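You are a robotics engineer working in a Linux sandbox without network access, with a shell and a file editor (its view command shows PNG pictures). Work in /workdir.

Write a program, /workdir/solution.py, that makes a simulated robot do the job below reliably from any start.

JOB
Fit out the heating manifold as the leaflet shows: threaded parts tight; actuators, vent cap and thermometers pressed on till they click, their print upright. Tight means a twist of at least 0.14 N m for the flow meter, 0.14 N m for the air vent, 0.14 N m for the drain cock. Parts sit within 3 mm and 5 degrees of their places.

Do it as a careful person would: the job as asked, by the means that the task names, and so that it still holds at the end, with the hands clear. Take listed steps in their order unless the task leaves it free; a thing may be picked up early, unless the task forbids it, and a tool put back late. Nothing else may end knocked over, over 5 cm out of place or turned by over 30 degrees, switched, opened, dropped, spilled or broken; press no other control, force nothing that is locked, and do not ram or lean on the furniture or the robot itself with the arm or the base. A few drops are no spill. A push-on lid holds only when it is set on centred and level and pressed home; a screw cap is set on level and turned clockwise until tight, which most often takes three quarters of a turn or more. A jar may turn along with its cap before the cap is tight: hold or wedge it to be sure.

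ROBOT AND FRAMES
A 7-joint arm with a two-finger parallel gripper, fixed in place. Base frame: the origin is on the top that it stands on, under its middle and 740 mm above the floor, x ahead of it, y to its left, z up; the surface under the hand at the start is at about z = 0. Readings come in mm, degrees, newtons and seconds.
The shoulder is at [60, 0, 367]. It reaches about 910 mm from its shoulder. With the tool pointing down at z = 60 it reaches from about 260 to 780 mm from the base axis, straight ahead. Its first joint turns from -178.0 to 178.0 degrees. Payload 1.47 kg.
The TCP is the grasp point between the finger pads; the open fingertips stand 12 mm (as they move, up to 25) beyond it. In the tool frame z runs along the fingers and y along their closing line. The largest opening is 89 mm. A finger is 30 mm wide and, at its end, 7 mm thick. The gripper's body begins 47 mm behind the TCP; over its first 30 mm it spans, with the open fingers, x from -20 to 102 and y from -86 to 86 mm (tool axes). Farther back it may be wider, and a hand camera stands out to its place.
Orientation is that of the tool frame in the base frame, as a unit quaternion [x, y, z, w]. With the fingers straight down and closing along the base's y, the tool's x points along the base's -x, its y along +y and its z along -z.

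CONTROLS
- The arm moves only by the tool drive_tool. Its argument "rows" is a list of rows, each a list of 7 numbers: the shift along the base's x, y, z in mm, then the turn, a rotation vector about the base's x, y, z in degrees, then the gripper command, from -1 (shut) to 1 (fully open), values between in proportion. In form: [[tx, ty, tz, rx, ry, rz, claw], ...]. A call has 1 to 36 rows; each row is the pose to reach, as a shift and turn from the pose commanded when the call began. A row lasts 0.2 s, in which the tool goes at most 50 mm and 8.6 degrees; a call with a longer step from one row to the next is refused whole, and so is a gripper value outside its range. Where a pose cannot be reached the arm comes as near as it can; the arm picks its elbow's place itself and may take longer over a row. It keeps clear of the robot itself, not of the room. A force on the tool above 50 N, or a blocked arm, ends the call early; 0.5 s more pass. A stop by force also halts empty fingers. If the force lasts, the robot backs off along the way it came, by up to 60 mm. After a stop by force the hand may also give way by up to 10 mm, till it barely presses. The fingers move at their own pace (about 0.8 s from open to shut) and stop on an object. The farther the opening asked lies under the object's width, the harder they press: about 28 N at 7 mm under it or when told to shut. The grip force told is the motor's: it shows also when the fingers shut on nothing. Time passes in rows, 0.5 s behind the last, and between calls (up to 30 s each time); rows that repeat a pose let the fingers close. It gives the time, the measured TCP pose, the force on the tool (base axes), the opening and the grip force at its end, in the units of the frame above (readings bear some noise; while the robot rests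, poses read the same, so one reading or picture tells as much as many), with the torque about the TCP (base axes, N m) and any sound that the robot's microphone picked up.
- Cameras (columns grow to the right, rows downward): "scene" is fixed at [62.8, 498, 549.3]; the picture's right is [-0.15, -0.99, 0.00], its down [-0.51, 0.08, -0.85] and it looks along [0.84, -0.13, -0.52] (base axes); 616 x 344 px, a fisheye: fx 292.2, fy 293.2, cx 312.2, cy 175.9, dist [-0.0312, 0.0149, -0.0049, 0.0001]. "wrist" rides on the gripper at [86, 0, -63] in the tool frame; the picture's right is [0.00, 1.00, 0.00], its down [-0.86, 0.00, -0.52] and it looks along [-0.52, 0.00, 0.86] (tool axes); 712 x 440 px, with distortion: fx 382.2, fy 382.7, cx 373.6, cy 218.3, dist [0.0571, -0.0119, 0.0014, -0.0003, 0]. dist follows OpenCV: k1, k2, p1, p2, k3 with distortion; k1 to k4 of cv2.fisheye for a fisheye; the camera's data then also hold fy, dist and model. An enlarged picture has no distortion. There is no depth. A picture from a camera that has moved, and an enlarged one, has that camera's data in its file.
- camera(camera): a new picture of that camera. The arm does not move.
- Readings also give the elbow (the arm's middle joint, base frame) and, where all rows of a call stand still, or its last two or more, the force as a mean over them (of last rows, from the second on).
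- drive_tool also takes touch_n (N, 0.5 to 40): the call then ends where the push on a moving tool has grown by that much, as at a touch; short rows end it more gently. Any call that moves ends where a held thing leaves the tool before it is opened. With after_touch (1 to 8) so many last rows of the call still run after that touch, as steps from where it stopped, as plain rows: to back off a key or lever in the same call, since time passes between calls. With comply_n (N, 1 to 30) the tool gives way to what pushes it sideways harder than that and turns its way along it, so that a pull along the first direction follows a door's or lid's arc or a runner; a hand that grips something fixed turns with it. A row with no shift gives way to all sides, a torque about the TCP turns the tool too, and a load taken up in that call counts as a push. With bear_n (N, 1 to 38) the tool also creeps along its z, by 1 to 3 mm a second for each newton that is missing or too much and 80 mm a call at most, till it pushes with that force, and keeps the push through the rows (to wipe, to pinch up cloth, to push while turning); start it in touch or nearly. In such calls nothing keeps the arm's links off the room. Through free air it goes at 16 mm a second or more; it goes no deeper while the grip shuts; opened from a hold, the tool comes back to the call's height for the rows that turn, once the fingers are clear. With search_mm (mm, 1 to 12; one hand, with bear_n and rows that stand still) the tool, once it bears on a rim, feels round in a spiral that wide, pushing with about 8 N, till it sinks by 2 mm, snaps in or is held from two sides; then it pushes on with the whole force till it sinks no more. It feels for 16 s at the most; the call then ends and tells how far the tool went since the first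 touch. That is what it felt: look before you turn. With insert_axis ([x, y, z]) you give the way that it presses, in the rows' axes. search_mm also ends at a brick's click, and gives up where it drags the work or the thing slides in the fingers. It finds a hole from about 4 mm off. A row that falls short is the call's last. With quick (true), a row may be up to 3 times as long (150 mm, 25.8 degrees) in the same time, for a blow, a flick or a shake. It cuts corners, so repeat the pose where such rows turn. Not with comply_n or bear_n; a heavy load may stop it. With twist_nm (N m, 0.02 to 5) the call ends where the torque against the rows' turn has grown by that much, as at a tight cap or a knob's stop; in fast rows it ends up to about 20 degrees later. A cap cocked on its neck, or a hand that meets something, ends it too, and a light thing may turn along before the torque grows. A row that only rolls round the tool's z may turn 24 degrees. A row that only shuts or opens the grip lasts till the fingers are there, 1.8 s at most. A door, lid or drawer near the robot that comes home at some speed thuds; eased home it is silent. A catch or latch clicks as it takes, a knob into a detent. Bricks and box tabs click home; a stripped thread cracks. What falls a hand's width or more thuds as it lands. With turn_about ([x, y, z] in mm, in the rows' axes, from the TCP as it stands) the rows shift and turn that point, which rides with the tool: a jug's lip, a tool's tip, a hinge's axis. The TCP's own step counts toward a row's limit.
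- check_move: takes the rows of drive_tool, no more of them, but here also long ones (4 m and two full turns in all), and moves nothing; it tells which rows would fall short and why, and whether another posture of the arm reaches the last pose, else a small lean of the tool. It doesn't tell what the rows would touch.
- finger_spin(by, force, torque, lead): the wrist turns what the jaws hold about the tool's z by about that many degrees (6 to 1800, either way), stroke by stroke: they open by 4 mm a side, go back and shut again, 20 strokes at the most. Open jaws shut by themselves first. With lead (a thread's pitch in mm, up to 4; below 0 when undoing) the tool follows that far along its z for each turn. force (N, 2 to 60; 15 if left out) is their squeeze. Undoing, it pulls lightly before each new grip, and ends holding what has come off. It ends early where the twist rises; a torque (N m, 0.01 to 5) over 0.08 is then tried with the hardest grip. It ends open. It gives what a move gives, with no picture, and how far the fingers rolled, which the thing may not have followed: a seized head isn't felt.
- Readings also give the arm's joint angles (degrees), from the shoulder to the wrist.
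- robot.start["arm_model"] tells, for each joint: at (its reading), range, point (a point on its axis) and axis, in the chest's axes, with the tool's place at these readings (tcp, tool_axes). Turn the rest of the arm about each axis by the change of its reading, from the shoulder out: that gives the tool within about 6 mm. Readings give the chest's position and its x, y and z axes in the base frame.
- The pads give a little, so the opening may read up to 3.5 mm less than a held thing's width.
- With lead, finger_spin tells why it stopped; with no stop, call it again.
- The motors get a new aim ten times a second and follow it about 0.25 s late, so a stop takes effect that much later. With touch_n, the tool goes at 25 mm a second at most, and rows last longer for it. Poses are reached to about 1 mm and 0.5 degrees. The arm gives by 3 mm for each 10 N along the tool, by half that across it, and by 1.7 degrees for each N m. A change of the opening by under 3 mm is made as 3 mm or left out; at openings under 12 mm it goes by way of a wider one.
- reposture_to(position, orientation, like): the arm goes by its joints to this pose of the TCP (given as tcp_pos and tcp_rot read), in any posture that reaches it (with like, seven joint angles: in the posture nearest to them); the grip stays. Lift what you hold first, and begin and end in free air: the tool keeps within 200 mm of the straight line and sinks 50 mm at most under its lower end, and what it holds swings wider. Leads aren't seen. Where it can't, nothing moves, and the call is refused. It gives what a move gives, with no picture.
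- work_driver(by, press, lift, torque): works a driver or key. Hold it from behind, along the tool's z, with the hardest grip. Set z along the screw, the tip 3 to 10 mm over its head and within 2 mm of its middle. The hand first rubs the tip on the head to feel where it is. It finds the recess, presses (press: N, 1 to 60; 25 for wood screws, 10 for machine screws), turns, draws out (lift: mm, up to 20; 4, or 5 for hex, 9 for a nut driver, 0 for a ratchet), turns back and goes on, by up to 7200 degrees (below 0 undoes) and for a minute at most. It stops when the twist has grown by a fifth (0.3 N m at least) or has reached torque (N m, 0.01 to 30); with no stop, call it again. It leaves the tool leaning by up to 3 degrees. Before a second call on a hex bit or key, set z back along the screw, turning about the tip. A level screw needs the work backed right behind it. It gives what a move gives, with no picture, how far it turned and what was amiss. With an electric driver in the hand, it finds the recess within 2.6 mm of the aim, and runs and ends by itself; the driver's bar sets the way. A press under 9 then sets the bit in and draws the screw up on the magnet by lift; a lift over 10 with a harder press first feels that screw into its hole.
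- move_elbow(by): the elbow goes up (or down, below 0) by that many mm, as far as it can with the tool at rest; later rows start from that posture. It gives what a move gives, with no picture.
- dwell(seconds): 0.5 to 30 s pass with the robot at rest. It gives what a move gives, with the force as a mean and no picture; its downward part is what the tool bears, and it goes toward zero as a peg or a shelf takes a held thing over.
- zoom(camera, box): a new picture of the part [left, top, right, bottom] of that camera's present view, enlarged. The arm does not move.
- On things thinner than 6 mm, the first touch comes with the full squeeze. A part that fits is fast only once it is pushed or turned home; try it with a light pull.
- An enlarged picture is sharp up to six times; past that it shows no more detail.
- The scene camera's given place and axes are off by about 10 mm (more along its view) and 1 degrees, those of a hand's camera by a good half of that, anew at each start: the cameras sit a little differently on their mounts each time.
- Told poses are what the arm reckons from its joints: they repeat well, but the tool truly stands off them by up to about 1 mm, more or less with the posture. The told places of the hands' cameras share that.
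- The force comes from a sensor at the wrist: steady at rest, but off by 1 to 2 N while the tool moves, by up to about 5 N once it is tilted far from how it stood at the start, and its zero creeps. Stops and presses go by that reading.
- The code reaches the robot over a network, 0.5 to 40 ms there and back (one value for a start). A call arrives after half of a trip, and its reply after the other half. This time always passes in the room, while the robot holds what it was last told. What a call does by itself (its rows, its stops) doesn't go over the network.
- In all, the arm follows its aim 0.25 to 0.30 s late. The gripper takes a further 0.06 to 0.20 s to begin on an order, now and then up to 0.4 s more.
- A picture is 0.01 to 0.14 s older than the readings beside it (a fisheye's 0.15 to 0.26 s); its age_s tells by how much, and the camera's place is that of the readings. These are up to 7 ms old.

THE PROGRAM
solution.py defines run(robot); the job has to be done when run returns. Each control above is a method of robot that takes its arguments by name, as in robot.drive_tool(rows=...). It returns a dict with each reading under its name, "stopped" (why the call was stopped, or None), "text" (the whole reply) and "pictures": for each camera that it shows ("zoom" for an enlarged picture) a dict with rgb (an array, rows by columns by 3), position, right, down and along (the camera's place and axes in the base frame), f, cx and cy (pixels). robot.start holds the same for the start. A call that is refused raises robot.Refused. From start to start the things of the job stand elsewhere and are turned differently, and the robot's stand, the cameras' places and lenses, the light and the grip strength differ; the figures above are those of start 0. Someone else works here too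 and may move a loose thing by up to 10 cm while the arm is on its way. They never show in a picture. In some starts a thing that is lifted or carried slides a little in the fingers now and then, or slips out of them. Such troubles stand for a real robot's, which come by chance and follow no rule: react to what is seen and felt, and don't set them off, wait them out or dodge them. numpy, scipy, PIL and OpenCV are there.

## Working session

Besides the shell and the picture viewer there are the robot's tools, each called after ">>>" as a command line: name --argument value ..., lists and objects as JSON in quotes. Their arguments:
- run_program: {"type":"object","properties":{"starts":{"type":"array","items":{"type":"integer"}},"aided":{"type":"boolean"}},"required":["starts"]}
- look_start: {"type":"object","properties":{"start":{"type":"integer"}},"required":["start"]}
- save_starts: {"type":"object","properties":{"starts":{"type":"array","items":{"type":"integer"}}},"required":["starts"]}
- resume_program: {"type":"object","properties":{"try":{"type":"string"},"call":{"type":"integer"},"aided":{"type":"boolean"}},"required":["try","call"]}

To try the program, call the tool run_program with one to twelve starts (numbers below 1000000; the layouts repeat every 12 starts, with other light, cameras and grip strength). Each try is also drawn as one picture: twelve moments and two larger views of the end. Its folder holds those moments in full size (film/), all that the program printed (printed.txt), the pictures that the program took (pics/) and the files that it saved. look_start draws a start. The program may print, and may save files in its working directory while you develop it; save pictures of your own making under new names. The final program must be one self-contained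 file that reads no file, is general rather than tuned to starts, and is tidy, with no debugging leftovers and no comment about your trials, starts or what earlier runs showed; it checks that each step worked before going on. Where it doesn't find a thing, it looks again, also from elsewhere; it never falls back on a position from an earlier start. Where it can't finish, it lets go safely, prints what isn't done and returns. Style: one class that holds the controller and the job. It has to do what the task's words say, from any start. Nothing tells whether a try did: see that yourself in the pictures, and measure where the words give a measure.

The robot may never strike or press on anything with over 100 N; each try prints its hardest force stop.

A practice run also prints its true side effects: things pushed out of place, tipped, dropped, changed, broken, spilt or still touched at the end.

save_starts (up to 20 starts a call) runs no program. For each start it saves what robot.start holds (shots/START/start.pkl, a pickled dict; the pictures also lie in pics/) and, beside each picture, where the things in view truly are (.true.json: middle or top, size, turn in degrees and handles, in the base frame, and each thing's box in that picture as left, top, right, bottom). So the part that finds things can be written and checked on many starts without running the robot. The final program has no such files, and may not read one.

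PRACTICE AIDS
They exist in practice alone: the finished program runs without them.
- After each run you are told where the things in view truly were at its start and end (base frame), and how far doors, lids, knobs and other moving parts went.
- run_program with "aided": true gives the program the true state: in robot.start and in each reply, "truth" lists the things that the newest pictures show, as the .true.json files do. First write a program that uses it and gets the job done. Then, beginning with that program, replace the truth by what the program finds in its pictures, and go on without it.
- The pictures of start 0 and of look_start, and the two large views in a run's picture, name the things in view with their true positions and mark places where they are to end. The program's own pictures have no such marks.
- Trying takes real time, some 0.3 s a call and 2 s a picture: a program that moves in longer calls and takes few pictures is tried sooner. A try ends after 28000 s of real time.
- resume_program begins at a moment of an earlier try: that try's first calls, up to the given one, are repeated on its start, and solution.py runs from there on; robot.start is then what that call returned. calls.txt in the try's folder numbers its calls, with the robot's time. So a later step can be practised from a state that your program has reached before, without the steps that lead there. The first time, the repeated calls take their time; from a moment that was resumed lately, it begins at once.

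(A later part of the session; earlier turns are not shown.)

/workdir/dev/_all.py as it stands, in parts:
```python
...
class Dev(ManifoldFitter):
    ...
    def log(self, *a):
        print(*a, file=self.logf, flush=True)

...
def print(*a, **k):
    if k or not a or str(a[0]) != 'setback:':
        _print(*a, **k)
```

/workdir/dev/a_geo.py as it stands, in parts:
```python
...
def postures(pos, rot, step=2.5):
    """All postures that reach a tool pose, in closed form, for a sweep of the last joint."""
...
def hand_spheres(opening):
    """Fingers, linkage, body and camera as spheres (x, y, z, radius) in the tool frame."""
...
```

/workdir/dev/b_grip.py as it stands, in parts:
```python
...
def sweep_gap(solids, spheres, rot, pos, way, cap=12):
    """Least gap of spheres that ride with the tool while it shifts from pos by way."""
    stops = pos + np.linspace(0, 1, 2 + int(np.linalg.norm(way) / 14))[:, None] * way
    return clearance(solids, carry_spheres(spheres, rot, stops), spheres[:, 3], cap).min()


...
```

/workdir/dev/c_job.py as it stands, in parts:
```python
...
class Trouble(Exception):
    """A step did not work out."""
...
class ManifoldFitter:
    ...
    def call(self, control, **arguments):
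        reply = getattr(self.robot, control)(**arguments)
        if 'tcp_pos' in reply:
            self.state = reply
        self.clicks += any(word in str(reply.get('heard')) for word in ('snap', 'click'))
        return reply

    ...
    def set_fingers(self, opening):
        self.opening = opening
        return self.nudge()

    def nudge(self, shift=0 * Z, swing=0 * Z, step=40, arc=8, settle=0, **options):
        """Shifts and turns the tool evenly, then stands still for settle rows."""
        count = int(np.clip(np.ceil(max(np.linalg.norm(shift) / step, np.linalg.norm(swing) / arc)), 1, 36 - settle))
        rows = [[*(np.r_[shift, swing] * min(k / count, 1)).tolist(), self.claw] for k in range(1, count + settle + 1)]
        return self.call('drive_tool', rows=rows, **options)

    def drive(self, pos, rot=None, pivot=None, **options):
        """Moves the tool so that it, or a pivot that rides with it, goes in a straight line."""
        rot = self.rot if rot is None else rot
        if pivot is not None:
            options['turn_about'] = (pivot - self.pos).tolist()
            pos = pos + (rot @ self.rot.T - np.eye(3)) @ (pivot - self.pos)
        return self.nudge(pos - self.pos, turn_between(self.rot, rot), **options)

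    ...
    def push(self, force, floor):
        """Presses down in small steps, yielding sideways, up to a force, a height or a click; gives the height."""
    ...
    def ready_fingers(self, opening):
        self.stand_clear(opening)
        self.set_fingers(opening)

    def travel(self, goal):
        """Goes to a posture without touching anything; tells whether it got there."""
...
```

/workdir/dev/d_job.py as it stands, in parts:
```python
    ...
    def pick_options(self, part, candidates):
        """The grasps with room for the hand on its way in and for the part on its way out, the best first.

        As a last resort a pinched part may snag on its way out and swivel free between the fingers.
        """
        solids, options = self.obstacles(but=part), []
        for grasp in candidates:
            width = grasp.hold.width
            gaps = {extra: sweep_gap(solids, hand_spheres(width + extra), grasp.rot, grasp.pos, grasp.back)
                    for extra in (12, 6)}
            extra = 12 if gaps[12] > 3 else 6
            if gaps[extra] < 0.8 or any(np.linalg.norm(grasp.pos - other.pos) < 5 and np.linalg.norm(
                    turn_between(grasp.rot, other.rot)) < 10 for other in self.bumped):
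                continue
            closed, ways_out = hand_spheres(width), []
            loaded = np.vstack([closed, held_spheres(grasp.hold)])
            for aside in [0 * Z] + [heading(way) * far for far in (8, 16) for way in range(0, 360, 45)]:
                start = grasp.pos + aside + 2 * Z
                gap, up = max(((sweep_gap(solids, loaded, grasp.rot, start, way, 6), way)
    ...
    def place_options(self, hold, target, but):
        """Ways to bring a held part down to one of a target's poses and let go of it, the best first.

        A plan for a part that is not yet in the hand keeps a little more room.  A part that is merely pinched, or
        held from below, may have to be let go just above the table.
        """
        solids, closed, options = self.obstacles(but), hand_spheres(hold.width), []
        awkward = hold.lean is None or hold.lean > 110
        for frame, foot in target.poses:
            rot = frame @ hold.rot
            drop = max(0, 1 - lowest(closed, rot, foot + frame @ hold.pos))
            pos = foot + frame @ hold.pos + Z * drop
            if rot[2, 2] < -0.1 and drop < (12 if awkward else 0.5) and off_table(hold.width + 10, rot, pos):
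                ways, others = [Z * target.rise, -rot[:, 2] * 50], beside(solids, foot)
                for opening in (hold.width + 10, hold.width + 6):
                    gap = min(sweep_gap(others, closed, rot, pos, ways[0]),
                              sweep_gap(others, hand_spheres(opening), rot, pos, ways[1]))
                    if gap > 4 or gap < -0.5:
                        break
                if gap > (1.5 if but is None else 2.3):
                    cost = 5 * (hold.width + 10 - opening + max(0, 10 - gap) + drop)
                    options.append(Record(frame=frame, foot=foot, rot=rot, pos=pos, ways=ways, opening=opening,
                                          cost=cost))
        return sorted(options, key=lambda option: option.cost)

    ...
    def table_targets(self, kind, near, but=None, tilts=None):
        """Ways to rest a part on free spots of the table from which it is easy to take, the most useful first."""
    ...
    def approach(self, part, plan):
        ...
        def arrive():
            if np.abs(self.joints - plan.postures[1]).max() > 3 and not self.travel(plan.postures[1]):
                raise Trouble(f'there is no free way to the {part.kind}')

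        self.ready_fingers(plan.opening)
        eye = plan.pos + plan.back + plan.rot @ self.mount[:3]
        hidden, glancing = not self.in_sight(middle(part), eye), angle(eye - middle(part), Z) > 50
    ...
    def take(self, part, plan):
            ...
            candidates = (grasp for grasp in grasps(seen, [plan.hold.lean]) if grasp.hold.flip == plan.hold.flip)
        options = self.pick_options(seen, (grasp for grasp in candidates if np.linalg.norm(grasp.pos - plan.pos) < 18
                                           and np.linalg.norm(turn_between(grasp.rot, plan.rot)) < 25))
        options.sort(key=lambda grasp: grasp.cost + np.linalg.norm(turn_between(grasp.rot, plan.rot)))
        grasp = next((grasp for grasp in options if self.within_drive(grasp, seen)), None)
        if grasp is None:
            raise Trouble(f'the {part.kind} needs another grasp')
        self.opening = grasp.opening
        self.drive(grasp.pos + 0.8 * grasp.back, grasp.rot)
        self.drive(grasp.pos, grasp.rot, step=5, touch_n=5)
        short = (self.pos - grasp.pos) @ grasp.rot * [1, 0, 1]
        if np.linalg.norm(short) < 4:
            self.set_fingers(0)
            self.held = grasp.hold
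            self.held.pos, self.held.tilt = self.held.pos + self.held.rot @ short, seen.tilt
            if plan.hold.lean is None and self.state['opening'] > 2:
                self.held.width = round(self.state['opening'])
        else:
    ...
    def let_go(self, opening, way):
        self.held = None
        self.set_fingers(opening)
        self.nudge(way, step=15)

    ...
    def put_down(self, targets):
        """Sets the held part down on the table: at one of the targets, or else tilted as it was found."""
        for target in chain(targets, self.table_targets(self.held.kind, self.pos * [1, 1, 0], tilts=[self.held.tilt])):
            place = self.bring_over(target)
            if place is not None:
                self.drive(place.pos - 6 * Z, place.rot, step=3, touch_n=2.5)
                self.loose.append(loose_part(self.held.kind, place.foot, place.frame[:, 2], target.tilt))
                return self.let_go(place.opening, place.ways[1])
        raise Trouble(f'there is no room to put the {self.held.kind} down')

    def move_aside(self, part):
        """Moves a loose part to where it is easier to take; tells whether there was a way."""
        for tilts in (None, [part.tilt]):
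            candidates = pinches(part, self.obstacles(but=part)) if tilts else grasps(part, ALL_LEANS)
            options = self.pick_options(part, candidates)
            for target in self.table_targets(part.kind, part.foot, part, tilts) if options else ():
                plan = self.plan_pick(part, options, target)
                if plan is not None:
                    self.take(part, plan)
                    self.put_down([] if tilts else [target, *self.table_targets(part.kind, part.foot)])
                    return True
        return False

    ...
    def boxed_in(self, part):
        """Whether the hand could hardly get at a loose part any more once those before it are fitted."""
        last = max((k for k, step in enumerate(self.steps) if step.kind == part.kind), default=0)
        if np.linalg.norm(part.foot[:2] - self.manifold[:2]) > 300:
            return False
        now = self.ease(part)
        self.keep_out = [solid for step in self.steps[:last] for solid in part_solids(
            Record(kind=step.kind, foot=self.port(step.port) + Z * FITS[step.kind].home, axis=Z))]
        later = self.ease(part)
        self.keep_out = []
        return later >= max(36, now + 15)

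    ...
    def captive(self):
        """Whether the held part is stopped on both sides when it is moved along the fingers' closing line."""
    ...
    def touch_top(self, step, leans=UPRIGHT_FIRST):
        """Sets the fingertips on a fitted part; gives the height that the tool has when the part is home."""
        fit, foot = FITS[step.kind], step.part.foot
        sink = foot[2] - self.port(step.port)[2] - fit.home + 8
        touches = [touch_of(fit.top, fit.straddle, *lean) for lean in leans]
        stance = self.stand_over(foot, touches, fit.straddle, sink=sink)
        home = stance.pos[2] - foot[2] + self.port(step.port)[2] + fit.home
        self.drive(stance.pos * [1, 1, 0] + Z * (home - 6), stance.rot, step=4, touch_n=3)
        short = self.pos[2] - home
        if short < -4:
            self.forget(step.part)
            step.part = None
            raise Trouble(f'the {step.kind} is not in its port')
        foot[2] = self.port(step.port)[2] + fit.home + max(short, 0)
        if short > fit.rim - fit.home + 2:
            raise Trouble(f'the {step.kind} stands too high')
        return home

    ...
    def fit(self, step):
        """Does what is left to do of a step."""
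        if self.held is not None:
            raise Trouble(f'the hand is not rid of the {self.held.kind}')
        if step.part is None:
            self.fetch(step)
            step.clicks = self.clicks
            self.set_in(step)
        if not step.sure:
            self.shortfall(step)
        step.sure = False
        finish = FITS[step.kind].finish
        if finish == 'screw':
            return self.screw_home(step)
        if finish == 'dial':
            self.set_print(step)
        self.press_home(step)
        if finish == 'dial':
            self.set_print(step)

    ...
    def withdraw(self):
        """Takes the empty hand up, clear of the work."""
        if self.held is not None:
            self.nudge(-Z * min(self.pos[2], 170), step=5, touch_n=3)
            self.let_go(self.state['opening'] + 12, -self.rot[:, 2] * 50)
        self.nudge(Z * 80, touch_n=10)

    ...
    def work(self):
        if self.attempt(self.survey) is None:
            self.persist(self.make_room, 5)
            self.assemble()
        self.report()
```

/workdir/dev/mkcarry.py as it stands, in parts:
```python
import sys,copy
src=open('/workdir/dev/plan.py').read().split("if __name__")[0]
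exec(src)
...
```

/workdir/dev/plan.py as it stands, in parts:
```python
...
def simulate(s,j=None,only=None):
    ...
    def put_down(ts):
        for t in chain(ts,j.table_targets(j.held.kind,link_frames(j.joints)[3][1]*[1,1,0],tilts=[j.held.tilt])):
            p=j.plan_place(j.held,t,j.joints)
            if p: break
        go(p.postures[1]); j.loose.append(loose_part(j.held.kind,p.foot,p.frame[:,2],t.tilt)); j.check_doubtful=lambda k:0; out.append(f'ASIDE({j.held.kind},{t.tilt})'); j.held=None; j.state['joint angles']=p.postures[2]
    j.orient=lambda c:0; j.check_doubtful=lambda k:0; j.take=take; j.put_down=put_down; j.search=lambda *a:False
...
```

```bash
cd /workdir; cut -c1-200 runs/056_start117/log.txt | sed "s/drive {'n': 1, 'last': //; s/, 0.0, 0.0, 0.0, -1.0\]}//; s/; the commanded.*//" | awk 'NR<6 || NR%2==0 || /TRUE|heard|stopp/'
```

```text
start [314.4  80.9 153.9] [-0.4 -0.1  0.5] 0.0
   TRUE {'centre': [314.0, 80.0, 123.0], 'size': [15.0, 15.0, 14.0], 'yaw': -152.0, 'tilt': 0, 'foot_top_z': [116.0, 130.0]}
2 t=1239 [0.0, 0.0, -2.0 p [314.5  80.9 153.9] F [-2.0, -0.7, 5.1] T [0.0, 0.11, -0.01] w 0.0 g 22.0 |  
3 t=1240 [-0.2, -0.1, -2.0 p [314.6  81.  153.8] F [-4.7, -1.5, 11.1] T [-0.04, 0.16, -0.01] w 0.0 g 21.8 |  
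4 t=1241 [-0.4, -0.1, -2.0 p [314.5  81.  153.7] F [-4.8, -1.4, 15.2] T [-0.02, 0.18, -0.01] w 0.0 g 21.5 |  
5 t=1242 [-0.4, -0.1, -2.0 p [314.6  81.  153.6] F [-6.9, -2.1, 21.1] T [-0.04, 0.25, -0.01] w 0.0 g 22.5 |  
7 t=1243 [-0.8, -0.2, -0.7 p [314.5  81.  153.6] F [-7.1, -1.8, 25.3] T [-0.04, 0.27, -0.01] w 0.0 g 22.9 |  
9 t=1244 [-0.5, -0.3, -0.7 p [314.3  81.1 153.6] F [-5.9, -0.8, 26.6] T [-0.04, 0.25, -0.01] w 0.0 g 22.0 |  
11 t=1246 [-0.6, -0.2, -0.7 p [314.1  81.  153.5] F [-4.2, -0.9, 27.9] T [-0.02, 0.2, 0.0] w 0.0 g 22.2 |  
13 t=1248 [-0.5, -0.1, -0.7 p [314.2  81.1 153.5] F [-6.4, -1.6, 33.5] T [-0.03, 0.25, -0.01] w 0.0 g 22.4 |  
15 t=1249 [-0.3, -0.1, -0.7 p [314.   81.  153.5] F [-4.7, -1.0, 34.6] T [0.0, 0.22, -0.01] w 0.0 g 22.4 |  
17 t=1250 [-0.6, -0.1, -0.7 p [314.   81.1 153.4] F [-4.1, -2.9, 37.1] T [-0.05, 0.22, -0.01] w 0.0 g 21.9 |  
19 t=1252 [-0.4, -0.1, -0.7 p [314.   81.  153.4] F [-5.5, -1.0, 41.9] T [-0.04, 0.28, -0.01] w 0.0 g 22.6 |  
21 t=1254 [-0.3, -0.2, -0.7 p [313.9  81.  153.3] F [-4.3, -0.6, 43.1] T [-0.04, 0.26, -0.02] w 0.0 g 21.3 |  
23 t=1255 [9.5, 2.9, 16.3 p [314.3  80.8 153.7] F [-3.9, 0.7, 10.8] T [0.0, 0.13, -0.01] w 0.0 g 21.7 |  
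   TRUE {'centre': [314.0, 80.0, 123.0], 'size': [15.0, 15.0, 14.0], 'yaw': -152.0, 'tilt': 0, 'foot_top_z': [116.0, 130.0]}
25 t=1256 [0.0, 0.0, 20.0 p [313.4  81.  169.3] F [0.2, -0.1, -1.0] T [0.0, 0.05, 0.0] w 0.0 g 22.6 |  
   TRUE {'centre': [314.0, 80.0, 123.0], 'size': [15.0, 15.0, 14.0], 'yaw': -152.0, 'tilt': 0, 'foot_top_z': [116.0, 130.0]}
27 t=1258 drive {'touch_n': 3, 'n': 9, 'last': [-0.0, -0.0, -26.0 p [314.4  81.  153.9] F [-0.1, -0.2, -0.4] T [-0.03, 0.04, -0.01] w 0.0 g 22.5 | stopped in row 8: the force on
29 t=1259 [-0.2, -0.0, -2.0 p [314.6  81.1 153.7] F [-4.3, -1.6, 10.8] T [-0.06, 0.18, 0.0] w 0.0 g 22.1 |  
31 t=1261 [-0.4, -0.1, -2.0 p [314.6  81.1 153.5] F [-6.8, -2.0, 20.8] T [-0.09, 0.25, -0.01] w 0.0 g 22.0 |  
33 t=1262 [-0.6, -0.2, -0.7 p [314.5  81.1 153.5] F [-5.8, -1.8, 22.3] T [-0.05, 0.24, 0.0] w 0.0 g 21.4 |  
35 t=1264 [-0.5, -0.3, -0.7 p [314.4  81.1 153.5] F [-5.4, -1.5, 26.1] T [-0.07, 0.24, -0.01] w 0.0 g 22.1 |  
37 t=1265 [-0.5, -0.1, -0.7 p [314.3  81.1 153.4] F [-4.6, -3.3, 28.2] T [-0.09, 0.22, 0.0] w 0.0 g 22.8 |  
39 t=1267 [-0.5, -0.1, -0.7 p [314.3  81.  153.4] F [-5.2, -1.3, 30.3] T [-0.05, 0.2, -0.01] w 0.0 g 21.8 |  
41 t=1268 [-0.4, -0.3, -0.7 p [314.2  81.  153.4] F [-4.7, -1.1, 34.5] T [-0.04, 0.24, -0.01] w 0.0 g 21.8 |  
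43 t=1270 [-0.4, -0.1, -0.7 p [314.   80.8 153.6] F [-4.0, -2.7, 36.4] T [-0.07, 0.2, 0.0] w 0.0 g 22.2 |  
45 t=1271 [-0.4, -0.1, -0.7 p [314.   80.7 153.6] F [-4.5, -0.8, 38.6] T [-0.04, 0.21, -0.01] w 0.0 g 22.3 |  
47 t=1273 [-0.4, -0.2, -0.7 p [313.9  80.6 153.6] F [-4.4, -0.7, 42.8] T [-0.01, 0.23, -0.01] w 0.0 g 22.5 |  
49 t=1274 [-0.4, -0.0, -0.7 p [313.8  80.7 153.6] F [-4.0, -2.2, 44.7] T [-0.08, 0.18, -0.01] w 0.0 g 22.0 |  
51 t=1276 drive {'n': 2, 'last': [0.0, 0.0, 50.0 p [313.5  80.6 199.2] F [0.5, -0.3, -1.1] T [0.02, 0.09, -0.01] w 0.0 g 22.8 |  
   TRUE {'centre': [314.0, 80.0, 123.0], 'size': [15.0, 15.0, 14.0], 'yaw': -152.0, 'tilt': 0, 'foot_top_z': [116.0, 130.0]}
```

```bash
cd /workdir; cat > dev/e16.py <<'E'


def run(robot):
    j = Dev.__new__(Dev)
    j.__dict__.update(robot=robot, state=robot.start, opening=0, clicks=0, calls=0, logf=open('log.txt', 'w'), truth={}, watch='vent cap', held=Record(width=15))
    j.log('start', j.pos, j.force, j.state['opening'], robot.start['text'][-300:])
    j.call('camera', camera='wrist')
    z = j.push(10, 149.2 - 6)
    j.call('camera', camera='wrist')
    j.captive()
    j.call('camera', camera='wrist')
    j.set_fingers(25)
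    j.call('camera', camera='wrist')
    j.nudge(Z * 50, step=15)
    j.call('camera', camera='wrist')
E
./m e16
```

```text
(no output)
```

>>> resume_program --try "054_start117" --call 691 --aided true

```text
start 117: the program ran to its end; ended at 1230 s after 17 calls; force stops 0; side effects: none; picture: runs/057_start117/film.png
truly, at the start (base frame, mm): lock ring middle [283.0, 683.0, 7.0], turned 89.0 degrees; valve insert middle [349.0, 237.0, 15.0], turned -59.0 degrees; lock ring middle [387.0, 659.0, 7.0], turned 5.0 degrees; valve insert middle [412.0, -74.0, 15.0], turned 61.0 degrees; lock ring middle [12.0, 463.0, 7.0], turned 40.0 degrees; valve insert middle [14.0, -155.0, 15.0], turned -60.0 degrees; flow meter middle [8.0, 407.0, 11.0], turned 7.0 degrees; valve actuator middle [307.0, -242.0, 20.0], turned 120.0 degrees; flow meter middle [173.0, 671.0, 11.0], turned 23.0 degrees; valve actuator middle [395.0, -135.0, 20.0], turned -168.0 degrees; flow meter middle [407.0, 375.0, 11.0], turned 88.0 degrees; valve actuator middle [212.0, -268.0, 20.0], turned -146.0 degrees; red thermometer middle [334.0, -14.0, 15.0], turned 149.0 degrees; blue thermometer middle [318.0, -119.0, 15.0], turned -37.0 degrees; air vent middle [422.0, 466.0, 17.0], turned 94.0 degrees; drain cock middle [38.0, 544.0, 14.0], turned 131.0 degrees
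truly, at the end (base frame, mm): lock ring middle [314.0, 200.0, 83.0], turned -45.0 degrees; valve insert middle [437.0, -300.0, 15.0], turned -103.0 degrees; lock ring middle [314.0, 260.0, 83.0], turned -13.0 degrees; valve insert middle [412.0, -74.0, 15.0], turned 61.0 degrees; lock ring middle [314.0, 140.0, 83.0], turned -38.0 degrees; valve insert middle [14.0, -155.0, 15.0], turned -60.0 degrees; flow meter middle [314.0, 140.0, 90.0], turned 161.0 degrees; valve actuator middle [307.0, -242.0, 20.0], turned 120.0 degrees; flow meter middle [314.0, 260.0, 90.0], turned 115.0 degrees; valve actuator middle [395.0, -135.0, 20.0], turned -168.0 degrees; valve actuator middle [212.0, -268.0, 20.0], turned -146.0 degrees; red thermometer middle [334.0, -14.0, 15.0], turned 149.0 degrees; blue thermometer middle [318.0, -119.0, 15.0], turned -37.0 degrees; air vent middle [314.0, 80.0, 91.0], turned -61.0 degrees; vent cap middle [314.0, 80.0, 123.0], turned -152.0 degrees; drain cock middle [218.0, 80.0, 87.0], turned 69.0 degrees
```

```bash
cd /workdir; cut -c1-250 runs/057_start117/log.txt | sed "s/drive {'n': 1, 'last': //; s/, 0.0, 0.0, 0.0, -1.0\]}//; s/; the commanded.*//"
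```

```text
start [304.2  91.4 150.7] [ 1.2 -1.5 -3.9] 14.9 s allow a turn about the tool's z of: [190.0, -190.0]
chest position: [0.0, 0.0, 366.9]
chest axes: [[1.0, 0.0, 0.0], [0.0, 1.0, 0.0], [0.0, 0.0, 1.0]]
stopped in row 8: the force on the tool changed by as much as was asked
   TRUE {'centre': [315.0, 81.0, 128.0], 'size': [15.0, 15.0, 14.0], 'yaw': -152.0, 'tilt': 0, 'foot_top_z': [121.0, 135.0]}
2 t=1220 [0.0, 0.0, -2.0 p [303.9  91.2 150.2] F [0.3, -1.5, 0.9] T [-0.28, -0.16, 0.0] w 14.9 g 28.5 |  
3 t=1221 [-0.1, 0.0, -1.6 p [303.4  91.2 146.9] F [0.3, -1.8, -4.1] T [-0.23, -0.12, -0.02] w 14.9 g 28.1 |  
4 t=1222 [-0.1, -0.0, -2.0 p [303.2  90.8 145. ] F [1.2, -1.7, -3.1] T [-0.23, -0.15, 0.0] w 14.9 g 27.9 |  
5 t=1222 [0.0, -0.0, -2.0 p [303.1  90.8 144.9] F [1.1, -1.6, 1.5] T [-0.29, -0.22, 0.01] w 14.9 g 28.1 |  
6 t=1223 [-0.0, -0.0, -1.4 p [303.1  90.8 144.7] F [1.1, -1.4, 4.6] T [-0.33, -0.26, 0.0] w 14.9 g 27.9 |  
7 t=1224 [-0.0, 0.0, -0.7 p [303.   90.9 144.6] F [1.1, -1.3, 7.7] T [-0.34, -0.27, -0.01] w 14.9 g 28.3 |  
8 t=1225 [0.2, 0.0, 4.2 p [303.3  90.9 145. ] F [-1.5, -2.5, -2.6] T [-0.27, -0.1, -0.03] w 14.9 g 28.1 |  
   TRUE {'centre': [314.0, 80.0, 123.0], 'size': [15.0, 15.0, 14.0], 'yaw': -152.0, 'tilt': 0, 'foot_top_z': [116.0, 130.0]}
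10 t=1226 drive {'touch_n': 4, 'n': 5, 'last': [-3.2, -3.2, 0.0 p [302.8  90.5 145.3] F [2.1, -1.1, -4.0] T [-0.22, -0.17, 0.01] w 14.9 g 28.4 | stopped in row 5: the force on the tool changed by as much as was asked; the comma
11 t=1227 drive {'touch_n': 4, 'n': 6, 'last': [3.7, 3.6, -0.3 p [303.2  91.  145.2] F [1.2, -1.4, -4.1] T [-0.24, -0.16, 0.0] w 14.9 g 27.2 | stopped in row 3: the force on the tool changed by as much as was asked; the command
12 t=1228 [-0.2, -0.2, 0.1 p [303.2  90.9 145.2] F [1.4, -1.3, -4.1] T [-0.26, -0.17, -0.02] w 14.9 g 28.2 |  
   TRUE {'centre': [314.0, 80.0, 123.0], 'size': [15.0, 15.0, 14.0], 'yaw': -152.0, 'tilt': 0, 'foot_top_z': [116.0, 130.0]}
14 t=1229 [0.0, 0.0, 0.0, 0.0, 0.0, 0.0, -0.4]} p [303.2  90.9 145.1] F [1.6, -1.5, -4.2] T [-0.24, -0.18, 0.01] w 24.8 g 0.0 |  
   TRUE {'centre': [314.0, 80.0, 123.0], 'size': [15.0, 15.0, 14.0], 'yaw': -152.0, 'tilt': 0, 'foot_top_z': [116.0, 130.0]}
16 t=1230 drive {'n': 4, 'last': [0.0, 0.0, 50.0, 0.0, 0.0, 0.0, -0.4]} p [302.8  90.  195. ] F [1.7, -1.4, -4.4] T [-0.27, -0.2, -0.01] w 24.8 g 0.1 |  
   TRUE {'centre': [314.0, 80.0, 123.0], 'size': [15.0, 15.0, 14.0], 'yaw': -152.0, 'tilt': 0, 'foot_top_z': [116.0, 130.0]}
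```

```bash
cd /workdir; cat runs/0[345]*/log.txt | grep -o "heard: .*" | sort | uniq -c; grep -B1 -h "heard: .*\(snap\|click\)" runs/05[0-5]*/log.txt | grep -o "^[0-9]* t=[0-9]* [a-z]*\|F \[[^]]*\]\|heard.*" | paste -sd' ' | sed 's/heard: /&/g; s/\(heard: [a-z]*\)/\1\n/g' | awk '{print}' | cut -c1-150 | head -40; grep -n "^ *\(3\|4\|5\|6\|7\|8\) t" runs/057_start117/log.txt | grep -c heard
```

```text
    116 heard: snap
     35 heard: thud
      4 heard: thud stopped: the held thing left the tool; the commanded pose is now the measured one
      6 heard: thud, thud
      1 heard: thud, thud, thud, thud
351 t=524 drive F [-2.4, 3.7, 16.0] 352 t=525 drive F [-2.8, 5.4, 19.0] heard: snap
 240 t=380 drive F [-3.6, -1.3, 15.8] 241 t=381 drive F [-5.3, -1.4, 19.3] heard: snap
 256 t=434 drive F [-5.5, 0.0, 21.4] 257 t=435 drive F [-5.5, -1.8, 23.8] heard: snap
 729 t=1251 drive F [-3.8, 1.0, 12.4] 730 t=1252 drive F [-5.4, 0.8, 15.7] heard: snap
 1430 t=2329 drive F [-4.2, -1.1, 26.3] 1431 t=2330 drive F [-6.4, 0.4, 28.0] heard: snap
 1471 t=2380 drive F [-4.5, -2.1, 20.6] 1472 t=2380 drive F [-7.0, -2.4, 22.7] heard: snap
 1542 t=2457 drive F [-3.9, -2.6, 28.1] 1543 t=2458 drive F [-2.2, -1.4, 21.4] heard: snap
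 1609 t=2536 drive F [-5.2, -1.6, 22.7] 1610 t=2537 drive F [-2.2, -1.2, 16.1] heard: snap
 681 t=1202 drive F [-4.4, 2.4, 26.4] 682 t=1203 drive F [-5.0, 2.8, 27.4] heard: snap
 998 t=1591 drive F [-4.5, -1.7, 26.2] 999 t=1592 drive F [-6.2, 1.4, 28.0] heard: snap
 1037 t=1642 drive F [-2.4, -2.0, 15.8] 1038 t=1643 drive F [-4.5, -2.5, 19.6] heard: snap
 1086 t=1706 drive F [-1.8, -1.4, 14.5] 1087 t=1707 drive F [-4.5, -2.7, 18.6] heard: snap
 1159 t=1788 drive F [-2.2, -2.7, 28.2] 1160 t=1789 drive F [-1.3, -2.2, 21.6] heard: snap
 1227 t=1869 drive F [-3.4, -1.3, 19.6] 1228 t=1870 drive F [-2.8, -1.0, 15.9] heard: snap

0
```

```bash
cd /workdir; cat > solution.py <<'E'
def run(robot):
    s = robot.start
    print(s.get('heard'), s['tcp_pos'], s['wrist_force'], s['text'][-160:].replace('\n', ' | '))
E
```

```text
(no output)
```

>>> resume_program --try "054_start117" --call 728

```text
start 117: the program ran to its end; ended at 1254 s after 0 calls; force stops 0; side effects: mf vent cap is still touched; picture: runs/058_start117/film.png
truly, at the start (base frame, mm): lock ring middle [283.0, 683.0, 7.0], turned 89.0 degrees; valve insert middle [349.0, 237.0, 15.0], turned -59.0 degrees; lock ring middle [387.0, 659.0, 7.0], turned 5.0 degrees; valve insert middle [412.0, -74.0, 15.0], turned 61.0 degrees; lock ring middle [12.0, 463.0, 7.0], turned 40.0 degrees; valve insert middle [14.0, -155.0, 15.0], turned -60.0 degrees; flow meter middle [8.0, 407.0, 11.0], turned 7.0 degrees; valve actuator middle [307.0, -242.0, 20.0], turned 120.0 degrees; flow meter middle [173.0, 671.0, 11.0], turned 23.0 degrees; valve actuator middle [395.0, -135.0, 20.0], turned -168.0 degrees; flow meter middle [407.0, 375.0, 11.0], turned 88.0 degrees; valve actuator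 middle [212.0, -268.0, 20.0], turned -146.0 degrees; red thermometer middle [334.0, -14.0, 15.0], turned 149.0 degrees; blue thermometer middle [318.0, -119.0, 15.0], turned -37.0 degrees; air vent middle [422.0, 466.0, 17.0], turned 94.0 degrees; drain cock middle [38.0, 544.0, 14.0], turned 131.0 degrees
truly, at the end (base frame, mm): lock ring middle [314.0, 200.0, 83.0], turned -45.0 degrees; valve insert middle [437.0, -300.0, 15.0], turned -103.0 degrees; valve insert middle [412.0, -74.0, 15.0], turned 61.0 degrees; lock ring middle [314.0, 140.0, 83.0], turned -38.0 degrees; valve insert middle [14.0, -155.0, 15.0], turned -60.0 degrees; flow meter middle [314.0, 140.0, 90.0], turned 161.0 degrees; valve actuator middle [307.0, -242.0, 20.0], turned 120.0 degrees; valve actuator middle [395.0, -135.0, 20.0], turned -168.0 degrees; flow meter middle [314.0, 200.0, 90.0], turned 115.0 degrees; valve actuator middle [212.0, -268.0, 20.0], turned -146.0 degrees; red thermometer middle [334.0, -14.0, 15.0], turned 149.0 degrees; blue thermometer middle [318.0, -119.0, 15.0], turned -37.0 degrees; air vent middle [314.0, 80.0, 91.0], turned -61.0 degrees; vent cap middle [314.0, 80.0, 123.0], turned -152.0 degrees; drain cock middle [218.0, 80.0, 87.0], turned 69.0 degrees; leaflet middle [542.0, 98.0, 133.0], turned -89.0 degrees
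None [313.9, 80.9, 153.4] [-5.5, -0.9, 45.8] w a turn about the tool's z of: [200.0, -220.0] | chest position: [-0.2, 0.0, 366.9] | chest axes: [[1.0, 0.0, 0.0005], [0.0, 1.0, 0.0001], [-0.0005, -0.0001, 1.0]]
```

>>> resume_program --try "054_start117" --call 707

```text
start 117: the program ran to its end; ended at 1239 s after 0 calls; force stops 0; side effects: mf vent cap is still touched; picture: runs/059_start117/film.png
truly, at the start (base frame, mm): lock ring middle [283.0, 683.0, 7.0], turned 89.0 degrees; valve insert middle [349.0, 237.0, 15.0], turned -59.0 degrees; lock ring middle [387.0, 659.0, 7.0], turned 5.0 degrees; valve insert middle [412.0, -74.0, 15.0], turned 61.0 degrees; lock ring middle [12.0, 463.0, 7.0], turned 40.0 degrees; valve insert middle [14.0, -155.0, 15.0], turned -60.0 degrees; flow meter middle [8.0, 407.0, 11.0], turned 7.0 degrees; valve actuator middle [307.0, -242.0, 20.0], turned 120.0 degrees; flow meter middle [173.0, 671.0, 11.0], turned 23.0 degrees; valve actuator middle [395.0, -135.0, 20.0], turned -168.0 degrees; flow meter middle [407.0, 375.0, 11.0], turned 88.0 degrees; valve actuator middle [212.0, -268.0, 20.0], turned -146.0 degrees; red thermometer middle [334.0, -14.0, 15.0], turned 149.0 degrees; blue thermometer middle [318.0, -119.0, 15.0], turned -37.0 degrees; air vent middle [422.0, 466.0, 17.0], turned 94.0 degrees; drain cock middle [38.0, 544.0, 14.0], turned 131.0 degrees
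truly, at the end (base frame, mm): lock ring middle [314.0, 200.0, 83.0], turned -45.0 degrees; valve insert middle [437.0, -300.0, 15.0], turned -103.0 degrees; valve insert middle [412.0, -74.0, 15.0], turned 61.0 degrees; lock ring middle [314.0, 140.0, 83.0], turned -38.0 degrees; valve insert middle [14.0, -155.0, 15.0], turned -60.0 degrees; flow meter middle [314.0, 140.0, 90.0], turned 161.0 degrees; valve actuator middle [307.0, -242.0, 20.0], turned 120.0 degrees; valve actuator middle [395.0, -135.0, 20.0], turned -168.0 degrees; flow meter middle [314.0, 200.0, 90.0], turned 115.0 degrees; valve actuator middle [212.0, -268.0, 20.0], turned -146.0 degrees; red thermometer middle [334.0, -14.0, 15.0], turned 149.0 degrees; blue thermometer middle [318.0, -119.0, 15.0], turned -37.0 degrees; air vent middle [314.0, 80.0, 91.0], turned -61.0 degrees; vent cap middle [314.0, 80.0, 123.0], turned -152.0 degrees; drain cock middle [218.0, 80.0, 87.0], turned 69.0 degrees; leaflet middle [542.0, 98.0, 133.0], turned -89.0 degrees
snap [314.4, 80.9, 153.9] [-0.4, -0.1, 0.5] eard: snap | stopped in row 13: the force on the tool changed by as much as was asked; the commanded pose now lies on the row's line, as far along as the tool got
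```

```bash
cd /workdir; grep -h -B1 -A2 "heard: snap" runs/055_start125/log.txt runs/053*/log.txt | sed -E "s/^([0-9]+) t=[0-9]+ drive.*p \[ *[-0-9.]+ +[-0-9.]+ +([-0-9.]+) *\] F \[[^,]*,[^,]*, ([^]]*)\].*\|(.*)/\1 z=\2 F=\3\4/" | paste -sd' ' | sed 's/--/\n/g' | cut -c1-140; grep -h "heard: snap" runs/0[345]*/log.txt | grep -c touch_n;  sed -n '/CHECK 960/,/CHECK 1001/p' runs/055_start125/log.txt | sed -n '/set_in/,$p' | grep drive | sed -E "s/^([0-9]+) t=[0-9]+ drive \{('touch_n')?.*p \[ *[-0-9.]+ +[-0-9.]+ +([-0-9.]+) *\] F \[[^,]*,[^,]*, ([^]]*)\].*\|.*/\2z=\3 F=\4;/" | paste -sd' '; sed -n '/CHECK [0-9]* red ther/,$p' runs/055_start125/log.txt | sed -n '/set_in/,$p' | grep drive | sed -E "s/^([0-9]+) t=[0-9]+ drive \{('touch_n')?.*p \[ *[-0-9.]+ +[-0-9.]+ +([-0-9.]+) *\] F \[[^,]*,[^,]*, ([^]]*)\].*\|.*/\2z=\3 F=\4;/" | paste -sd' '
```

```text
681 z=153.5 F=26.4   682 z=152.5 F=27.4  heard: snap 683 z=152.8 F=7.3   684 z=200.5 F=0.8   
 998 z=139.7 F=26.2   999 z=138.9 F=28.0  heard: snap 1000 z=139.2 F=4.8   1001 z=188.6 F=0.5   
 1037 z=140.1 F=15.8   1038 z=139.3 F=19.6  heard: snap 1039 z=139.4 F=3.8   1040 z=188.2 F=0.7   
 1086 z=140.2 F=14.5   1087 z=138.9 F=18.6  heard: snap 1088 z=139.1 F=4.3   1089 z=189.1 F=1.2   
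 1159 z=118.4 F=28.2   1160 z=114.6 F=21.6  heard: snap 1161 z=114.8 F=5.6   1162 z=164. F=0.5   
 1227 z=118.8 F=19.6   1228 z=115.2 F=15.9  heard: snap 1229 z=115.4 F=5.2   1230 z=164. F=0.7   
 729 z=154. F=12.4   730 z=153.3 F=15.7  heard: snap 731 z=153.5 F=2.6   732 z=202.9 F=1.4   
 1430 z=140.3 F=26.3   1431 z=139.4 F=28.0  heard: snap 1432 z=139.7 F=4.3   1433 z=188.7 F=0.6   
 1471 z=140.5 F=20.6   1472 z=139.6 F=22.7  heard: snap 1473 z=139.8 F=5.1   1474 z=189.1 F=1.2   
 1542 z=119. F=28.1   1543 z=115.6 F=21.4  heard: snap 1544 z=115.7 F=5.1   1545 z=164.9 F=0.5   
 1609 z=119.2 F=22.7   1610 z=115.5 F=16.1  heard: snap 1611 z=115.6 F=4.1   1612 z=164.2 F=0.9  
4
z=146.9 F=-0.4; 'touch_n'z=110.5 F=1.2; z=110.5 F=1.1; 'touch_n'z=110.5 F=1.1; 'touch_n'z=110.5 F=0.4; z=110.4 F=0.0; z=110.4 F=0.5; z=139.6 F=0.5; z=139.6 F=0.5; 'touch_n'z=140.7 F=1.4; z=140.6 F=6.5; z=140.5 F=12.2; z=140.4 F=17.1; z=140.1 F=22.6; z=140.1 F=22.6; z=139.9 F=24.4; z=139.8 F=26.4; z=139.7 F=26.2; z=138.9 F=28.0; z=139.2 F=4.8; z=188.6 F=0.5;
z=129.4 F=0.4; 'touch_n'z=110.8 F=-0.1; z=110.7 F=3.9; z=110.1 F=6.3; z=109.4 F=8.8; z=107.1 F=5.7; z=107.1 F=3.3; 'touch_n'z=107.1 F=0.9; 'touch_n'z=107.1 F=1.0; z=107.1 F=3.4; z=106. F=0.6; z=155.9 F=0.7; z=155.6 F=0.7; z=151.8 F=0.7; 'touch_n'z=107.3 F=0.8; z=107.4 F=1.2; z=107.4 F=1.2; z=107.3 F=0.8; z=107.5 F=0.9; z=152.1 F=0.6; z=151.8 F=0.6; 'touch_n'z=121.9 F=0.7; z=121.8 F=4.7; z=121.7 F=7.0; z=121.6 F=12.2; z=120.3 F=14.2; z=119.3 F=17.9; z=118.8 F=19.6; z=115.2 F=15.9; z=115.4 F=5.2; z=164. F=0.7; 'touch_n'z=244.5 F=0.5;
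```

```bash
cd /workdir; python3 - <<'E'
s=open('dev/d_job.py').read()
def rep(a,b):
    global s
    assert s.count(a)==1,(s.count(a),a)
    s=s.replace(a,b)
rep('''            width = grasp.hold.width
            gaps = {extra''','''            width = grasp.hold.width
            grasp.back = grasp.back * next((share for share in (1, 1.3, 1.6) if sweep_gap(
                solids, hand_spheres(width + 12), grasp.rot, grasp.pos + share * grasp.back, 0 * Z) > 9), 1.9)
            gaps = {extra''')
rep('''        awkward = hold.lean is None or hold.lean > 110
''','''        fall = 12 if hold.lean is None or hold.lean > 110 else 6 if but is None else 0.5
''')
rep("drop < (12 if awkward else 0.5) and","drop < fall and")
rep('''not self.travel(plan.postures[1]):
                raise Trouble(f'there is no free way to the {part.kind}')

        self.ready_fingers(plan.opening)''','''not self.travel(plan.postures[1]):
                self.bumped.append(plan)
                raise Trouble(f'there is no free way to the {part.kind}')

        self.ready_fingers(plan.opening)''')
rep('''        self.drive(grasp.pos + 0.8 * grasp.back, grasp.rot)
        self.drive(grasp.pos, grasp.rot, step=5''','''        self.drive(grasp.pos + 0.8 * grasp.back, grasp.rot, step=5, touch_n=10)
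        self.drive(grasp.pos, grasp.rot, step=5''')
rep('''        """Sets the held part down on the table: at one of the targets, or else tilted as it was found."""''',
'''        """Sets the held part down at one of the targets, or else tilted as it was found; tells whether it could."""''')
rep('''                return self.let_go(place.opening, place.ways[1])
        raise Trouble(f'there is no room to put the {self.held.kind} down')
''','''                self.let_go(place.opening, place.ways[1])
                return True
        return False
''')
rep('''                    self.put_down([] if tilts else [target, *self.table_targets(part.kind, part.foot)])
                    return True
''','''                    if self.put_down([] if tilts else [target, *self.table_targets(part.kind, part.foot)]):
                        return True
                    self.bumped.append(plan)
                    raise Trouble(f'there is no room to put the {part.kind} down')
''')
rep('''        if self.held is not None:
            self.put_down([] if self.held.lean is None else self.table_targets(self.held.kind, near))
''','''        if self.held is not None:
            self.barred = []
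            if not self.put_down([] if self.held.lean is None else self.table_targets(self.held.kind, near)):
                self.withdraw()
''')
rep('''        """Takes the empty hand up, clear of the work."""''','''        """Takes the hand up, clear of the work; what it still holds is first set down where it is."""''')
rep("max(36, now + 15)","max(36, now + 5)")
rep('''        self.drive(stance.pos * [1, 1, 0] + Z * (home - 6), stance.rot, step=4, touch_n=3)
''','''        if not self.drive(stance.pos + 4 * Z, stance.rot, step=4, touch_n=3)['stopped']:
            self.drive(stance.pos * [1, 1, 0] + Z * (home - 6), stance.rot, step=1, touch_n=3)
''')
open('dev/d_job.py','w').write(s)
E
grep -n "def put_down" -A6 dev/plan.py | head; sed -i 's/j.held=None; j.state\[.joint angles.\]=p.postures\[2\]$/&/' dev/plan.py; python3 - <<'E'
s=open('/workdir/dev/plan.py').read()
s=s.replace("out.append(f'ASIDE({j.held.kind},{t.tilt})'); j.held=None; j.state['joint angles']=p.postures[2]","out.append(f'ASIDE({j.held.kind},{t.tilt})'); j.held=None; j.state['joint angles']=p.postures[2]; return True")
open('/workdir/dev/plan.py','w').write(s)
E
export OMP_NUM_THREADS=1; time (seq 0 11 | xargs -P 2 -I{} sh -c 'python3 dev/plan.py {} > /tmp/plan{}.txt 2>&1'); for i in $(seq 0 11); do echo "$i: $(grep -o 'ASIDE([a-z ]*\|DRAG([a-z ]*\|NOROUTE\|HIGH\|r9\|!![a-zA-Z ]*\|Traceback\|[0-9]*/[01]:[3-9][0-9],' /tmp/plan$i.txt | tr '\n' ' ')"; done
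```

```text
54:    def put_down(ts):
55-        for t in chain(ts,j.table_targets(j.held.kind,link_frames(j.joints)[3][1]*[1,1,0],tilts=[j.held.tilt])):
56-            p=j.plan_place(j.held,t,j.joints)
57-            if p: break
58-        go(p.postures[1]); j.loose.append(loose_part(j.held.kind,p.foot,p.frame[:,2],t.tilt)); j.check_doubtful=lambda k:0; out.append(f'ASIDE({j.held.kind},{t.tilt})'); j.held=None; j.state['joint angles']=p.postures[2]
59-    j.orient=lambda c:0; j.check_doubtful=lambda k:0; j.take=take; j.put_down=put_down; j.search=lambda *a:False
60-    steps=j.steps=[Record(kind=k,port=p,part=None) for k,p in STEPS]; t0=time.time()
0: 0/0:41, ASIDE(red thermometer 105/0:37, ASIDE(flow meter 75/1:48, HIGH 0/0:44, HIGH !!no valve insert was found  75/0:39, ASIDE(actuator 
1: 105/0:40, ASIDE(actuator ASIDE(valve insert HIGH 105/0:59, ASIDE(air vent HIGH ASIDE(actuator HIGH 
2: ASIDE(flow meter ASIDE(actuator 
3: ASIDE(flow meter HIGH ASIDE(flow meter 81/1:48, HIGH HIGH 
4: 
5: 0/0:32, ASIDE(valve insert ASIDE(air vent 90/1:33, ASIDE(flow meter HIGH HIGH 
6: HIGH ASIDE(flow meter HIGH HIGH 55/0:56, 
7: 55/0:35, 15/0:57, 90/1:41, ASIDE(air vent 55/1:30, 45/0:59, 
8: 75/0:48, 105/0:72, ASIDE(flow meter HIGH HIGH HIGH 0/0:56, 45/1:87, 45/1:59, ASIDE(actuator 15/0:32, 
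9: 0/0:44, ASIDE(valve insert 90/1:33, ASIDE(flow meter 75/0:39, HIGH 
10: DRAG(valve insert ASIDE(flow meter HIGH 65/0:68, 
11: 0/0:42, ASIDE(valve insert 120/1:65, ASIDE(flow meter HIGH HIGH 
real	4m53.596s
user	9m34.881s
sys	0m5.964s
```

```bash
cd /workdir; ./m e5
```

```text
(no output)
```

>>> run_program --starts '[117,125,113]' --aided true

```text
start 117: the program ran to its end; ended at 1795 s after 1208 calls; force stops 0; side effects: none; picture: runs/060_start117/film.png
truly, at the start (base frame, mm): lock ring middle [283.0, 683.0, 7.0], turned 89.0 degrees; valve insert middle [349.0, 237.0, 15.0], turned -59.0 degrees; lock ring middle [387.0, 659.0, 7.0], turned 5.0 degrees; valve insert middle [412.0, -74.0, 15.0], turned 61.0 degrees; lock ring middle [12.0, 463.0, 7.0], turned 40.0 degrees; valve insert middle [14.0, -155.0, 15.0], turned -60.0 degrees; flow meter middle [8.0, 407.0, 11.0], turned 7.0 degrees; valve actuator middle [307.0, -242.0, 20.0], turned 120.0 degrees; flow meter middle [173.0, 671.0, 11.0], turned 23.0 degrees; valve actuator middle [395.0, -135.0, 20.0], turned -168.0 degrees; flow meter middle [407.0, 375.0, 11.0], turned 88.0 degrees; valve actuator middle [212.0, -268.0, 20.0], turned -146.0 degrees; red thermometer middle [334.0, -14.0, 15.0], turned 149.0 degrees; blue thermometer middle [318.0, -119.0, 15.0], turned -37.0 degrees; air vent middle [422.0, 466.0, 17.0], turned 94.0 degrees; drain cock middle [38.0, 544.0, 14.0], turned 131.0 degrees
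truly, at the end (base frame, mm): lock ring middle [313.0, 200.0, 83.0], turned -62.0 degrees; lock ring middle [387.0, 659.0, 7.0], turned 5.0 degrees; lock ring middle [314.0, 140.0, 83.0], turned -30.0 degrees; flow meter middle [314.0, 140.0, 90.0], turned 160.0 degrees; valve actuator middle [218.0, 200.0, 89.0], turned 120.0 degrees; flow meter middle [106.0, 421.0, 11.0], turned -17.0 degrees; valve actuator middle [218.0, 260.0, 89.0], turned 105.0 degrees; flow meter middle [314.0, 200.0, 90.0], turned 114.0 degrees; valve actuator middle [218.0, 140.0, 89.0], turned 60.0 degrees; red thermometer middle [314.0, 320.0, 73.0], turned -90.0 degrees; blue thermometer middle [218.0, 320.0, 73.0], turned -90.0 degrees; air vent middle [314.0, 80.0, 91.0], turned -77.0 degrees; vent cap middle [314.0, 80.0, 121.0], turned 135.0 degrees; drain cock middle [218.0, 80.0, 87.0], turned 72.0 degrees; meter holder middle [286.0, 535.0, 6.0], turned -90.0 degrees; leaflet middle [542.0, 98.0, 133.0], turned -89.0 degrees
not done: flow meter at port 3: the hand cannot get at the flow meter
not done: lock ring at port 3: the part under it is not fitted
15 of 17 parts fitted and checked

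start 125: the program ran to its end; ended at 1856 s after 1225 calls; force stops 0; side effects: none; picture: runs/060_start125/film.png
truly, at the start (base frame, mm): lock ring middle [269.0, 282.0, 7.0], turned -160.0 degrees; valve insert middle [472.0, -24.0, 15.0], turned 9.0 degrees; lock ring middle [747.0, 136.0, 7.0], turned 47.0 degrees; valve insert middle [323.0, -263.0, 15.0], turned -137.0 degrees; lock ring middle [767.0, 422.0, 7.0], turned -94.0 degrees; valve insert middle [286.0, -354.0, 15.0], turned 116.0 degrees; flow meter middle [591.0, 319.0, 11.0], turned 139.0 degrees; valve actuator middle [312.0, -179.0, 20.0], turned -21.0 degrees; flow meter middle [613.0, 487.0, 11.0], turned 139.0 degrees; valve actuator middle [227.0, -242.0, 20.0], turned 48.0 degrees; flow meter middle [501.0, 270.0, 11.0], turned 47.0 degrees; valve actuator middle [150.0, -428.0, 20.0], turned -144.0 degrees; red thermometer middle [37.0, -252.0, 15.0], turned 98.0 degrees; blue thermometer middle [172.0, -314.0, 15.0], turned -55.0 degrees; air vent middle [483.0, 111.0, 17.0], turned 125.0 degrees; vent cap middle [529.0, 373.0, 7.0], turned 31.0 degrees
truly, at the end (base frame, mm): lock ring middle [392.0, -53.0, 83.0], turned 137.0 degrees; lock ring middle [435.0, -10.0, 83.0], turned 46.0 degrees; lock ring middle [477.0, 33.0, 83.0], turned -167.0 degrees; flow meter middle [434.0, -10.0, 90.0], turned 100.0 degrees; valve actuator middle [409.0, 100.0, 89.0], turned 120.0 degrees; flow meter middle [477.0, 32.0, 90.0], turned 85.0 degrees; valve actuator middle [324.0, 15.0, 89.0], turned 106.0 degrees; flow meter middle [392.0, -52.0, 90.0], turned 57.0 degrees; valve actuator middle [366.0, 58.0, 89.0], turned 90.0 degrees; red thermometer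 middle [519.0, 75.0, 73.0], turned -135.0 degrees; blue thermometer middle [451.0, 143.0, 73.0], turned -134.0 degrees; air vent middle [349.0, -95.0, 91.0], turned -150.0 degrees; vent cap middle [349.0, -95.0, 121.0], turned -29.0 degrees; drain cock middle [281.0, -27.0, 87.0], turned 82.0 degrees; meter holder middle [651.0, 247.0, 6.0], turned -135.0 degrees; leaflet middle [559.0, -221.0, 133.0], turned -137.0 degrees
17 of 17 parts fitted and checked

start 113: the program ran to its end; ended at 1860 s after 1232 calls; force stops 1, the hardest at 50 N; side effects: none; picture: runs/060_start113/film.png
truly, at the start (base frame, mm): lock ring middle [269.0, 282.0, 7.0], turned -160.0 degrees; valve insert middle [472.0, -24.0, 15.0], turned 9.0 degrees; lock ring middle [747.0, 136.0, 7.0], turned 47.0 degrees; valve insert middle [323.0, -263.0, 15.0], turned -137.0 degrees; lock ring middle [767.0, 422.0, 7.0], turned -94.0 degrees; valve insert middle [286.0, -354.0, 15.0], turned 116.0 degrees; flow meter middle [591.0, 319.0, 11.0], turned 139.0 degrees; valve actuator middle [312.0, -179.0, 20.0], turned -21.0 degrees; flow meter middle [613.0, 487.0, 11.0], turned 139.0 degrees; valve actuator middle [227.0, -242.0, 20.0], turned 48.0 degrees; flow meter middle [501.0, 270.0, 11.0], turned 47.0 degrees; valve actuator middle [150.0, -428.0, 20.0], turned -144.0 degrees; red thermometer middle [37.0, -252.0, 15.0], turned 98.0 degrees; blue thermometer middle [172.0, -314.0, 15.0], turned -55.0 degrees; air vent middle [483.0, 111.0, 17.0], turned 125.0 degrees; drain cock middle [432.0, 421.0, 14.0], turned -76.0 degrees
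truly, at the end (base frame, mm): lock ring middle [392.0, -53.0, 83.0], turned 136.0 degrees; lock ring middle [434.0, -10.0, 83.0], turned 48.0 degrees; lock ring middle [477.0, 33.0, 83.0], turned -168.0 degrees; flow meter middle [434.0, -10.0, 90.0], turned 42.0 degrees; valve actuator middle [409.0, 100.0, 89.0], turned 119.0 degrees; flow meter middle [477.0, 32.0, 90.0], turned 84.0 degrees; valve actuator middle [366.0, 58.0, 89.0], turned 106.0 degrees; flow meter middle [392.0, -52.0, 90.0], turned 1.0 degrees; valve actuator middle [324.0, 15.0, 89.0], turned 120.0 degrees; red thermometer middle [519.0, 75.0, 73.0], turned -135.0 degrees; blue thermometer middle [451.0, 143.0, 73.0], turned -134.0 degrees; air vent middle [349.0, -95.0, 91.0], turned -120.0 degrees; vent cap middle [349.0, -95.0, 121.0], turned -29.0 degrees; drain cock middle [281.0, -27.0, 87.0], turned 83.0 degrees; meter holder middle [651.0, 247.0, 6.0], turned -135.0 degrees; leaflet middle [559.0, -221.0, 133.0], turned -137.0 degrees
17 of 17 parts fitted and checked
```

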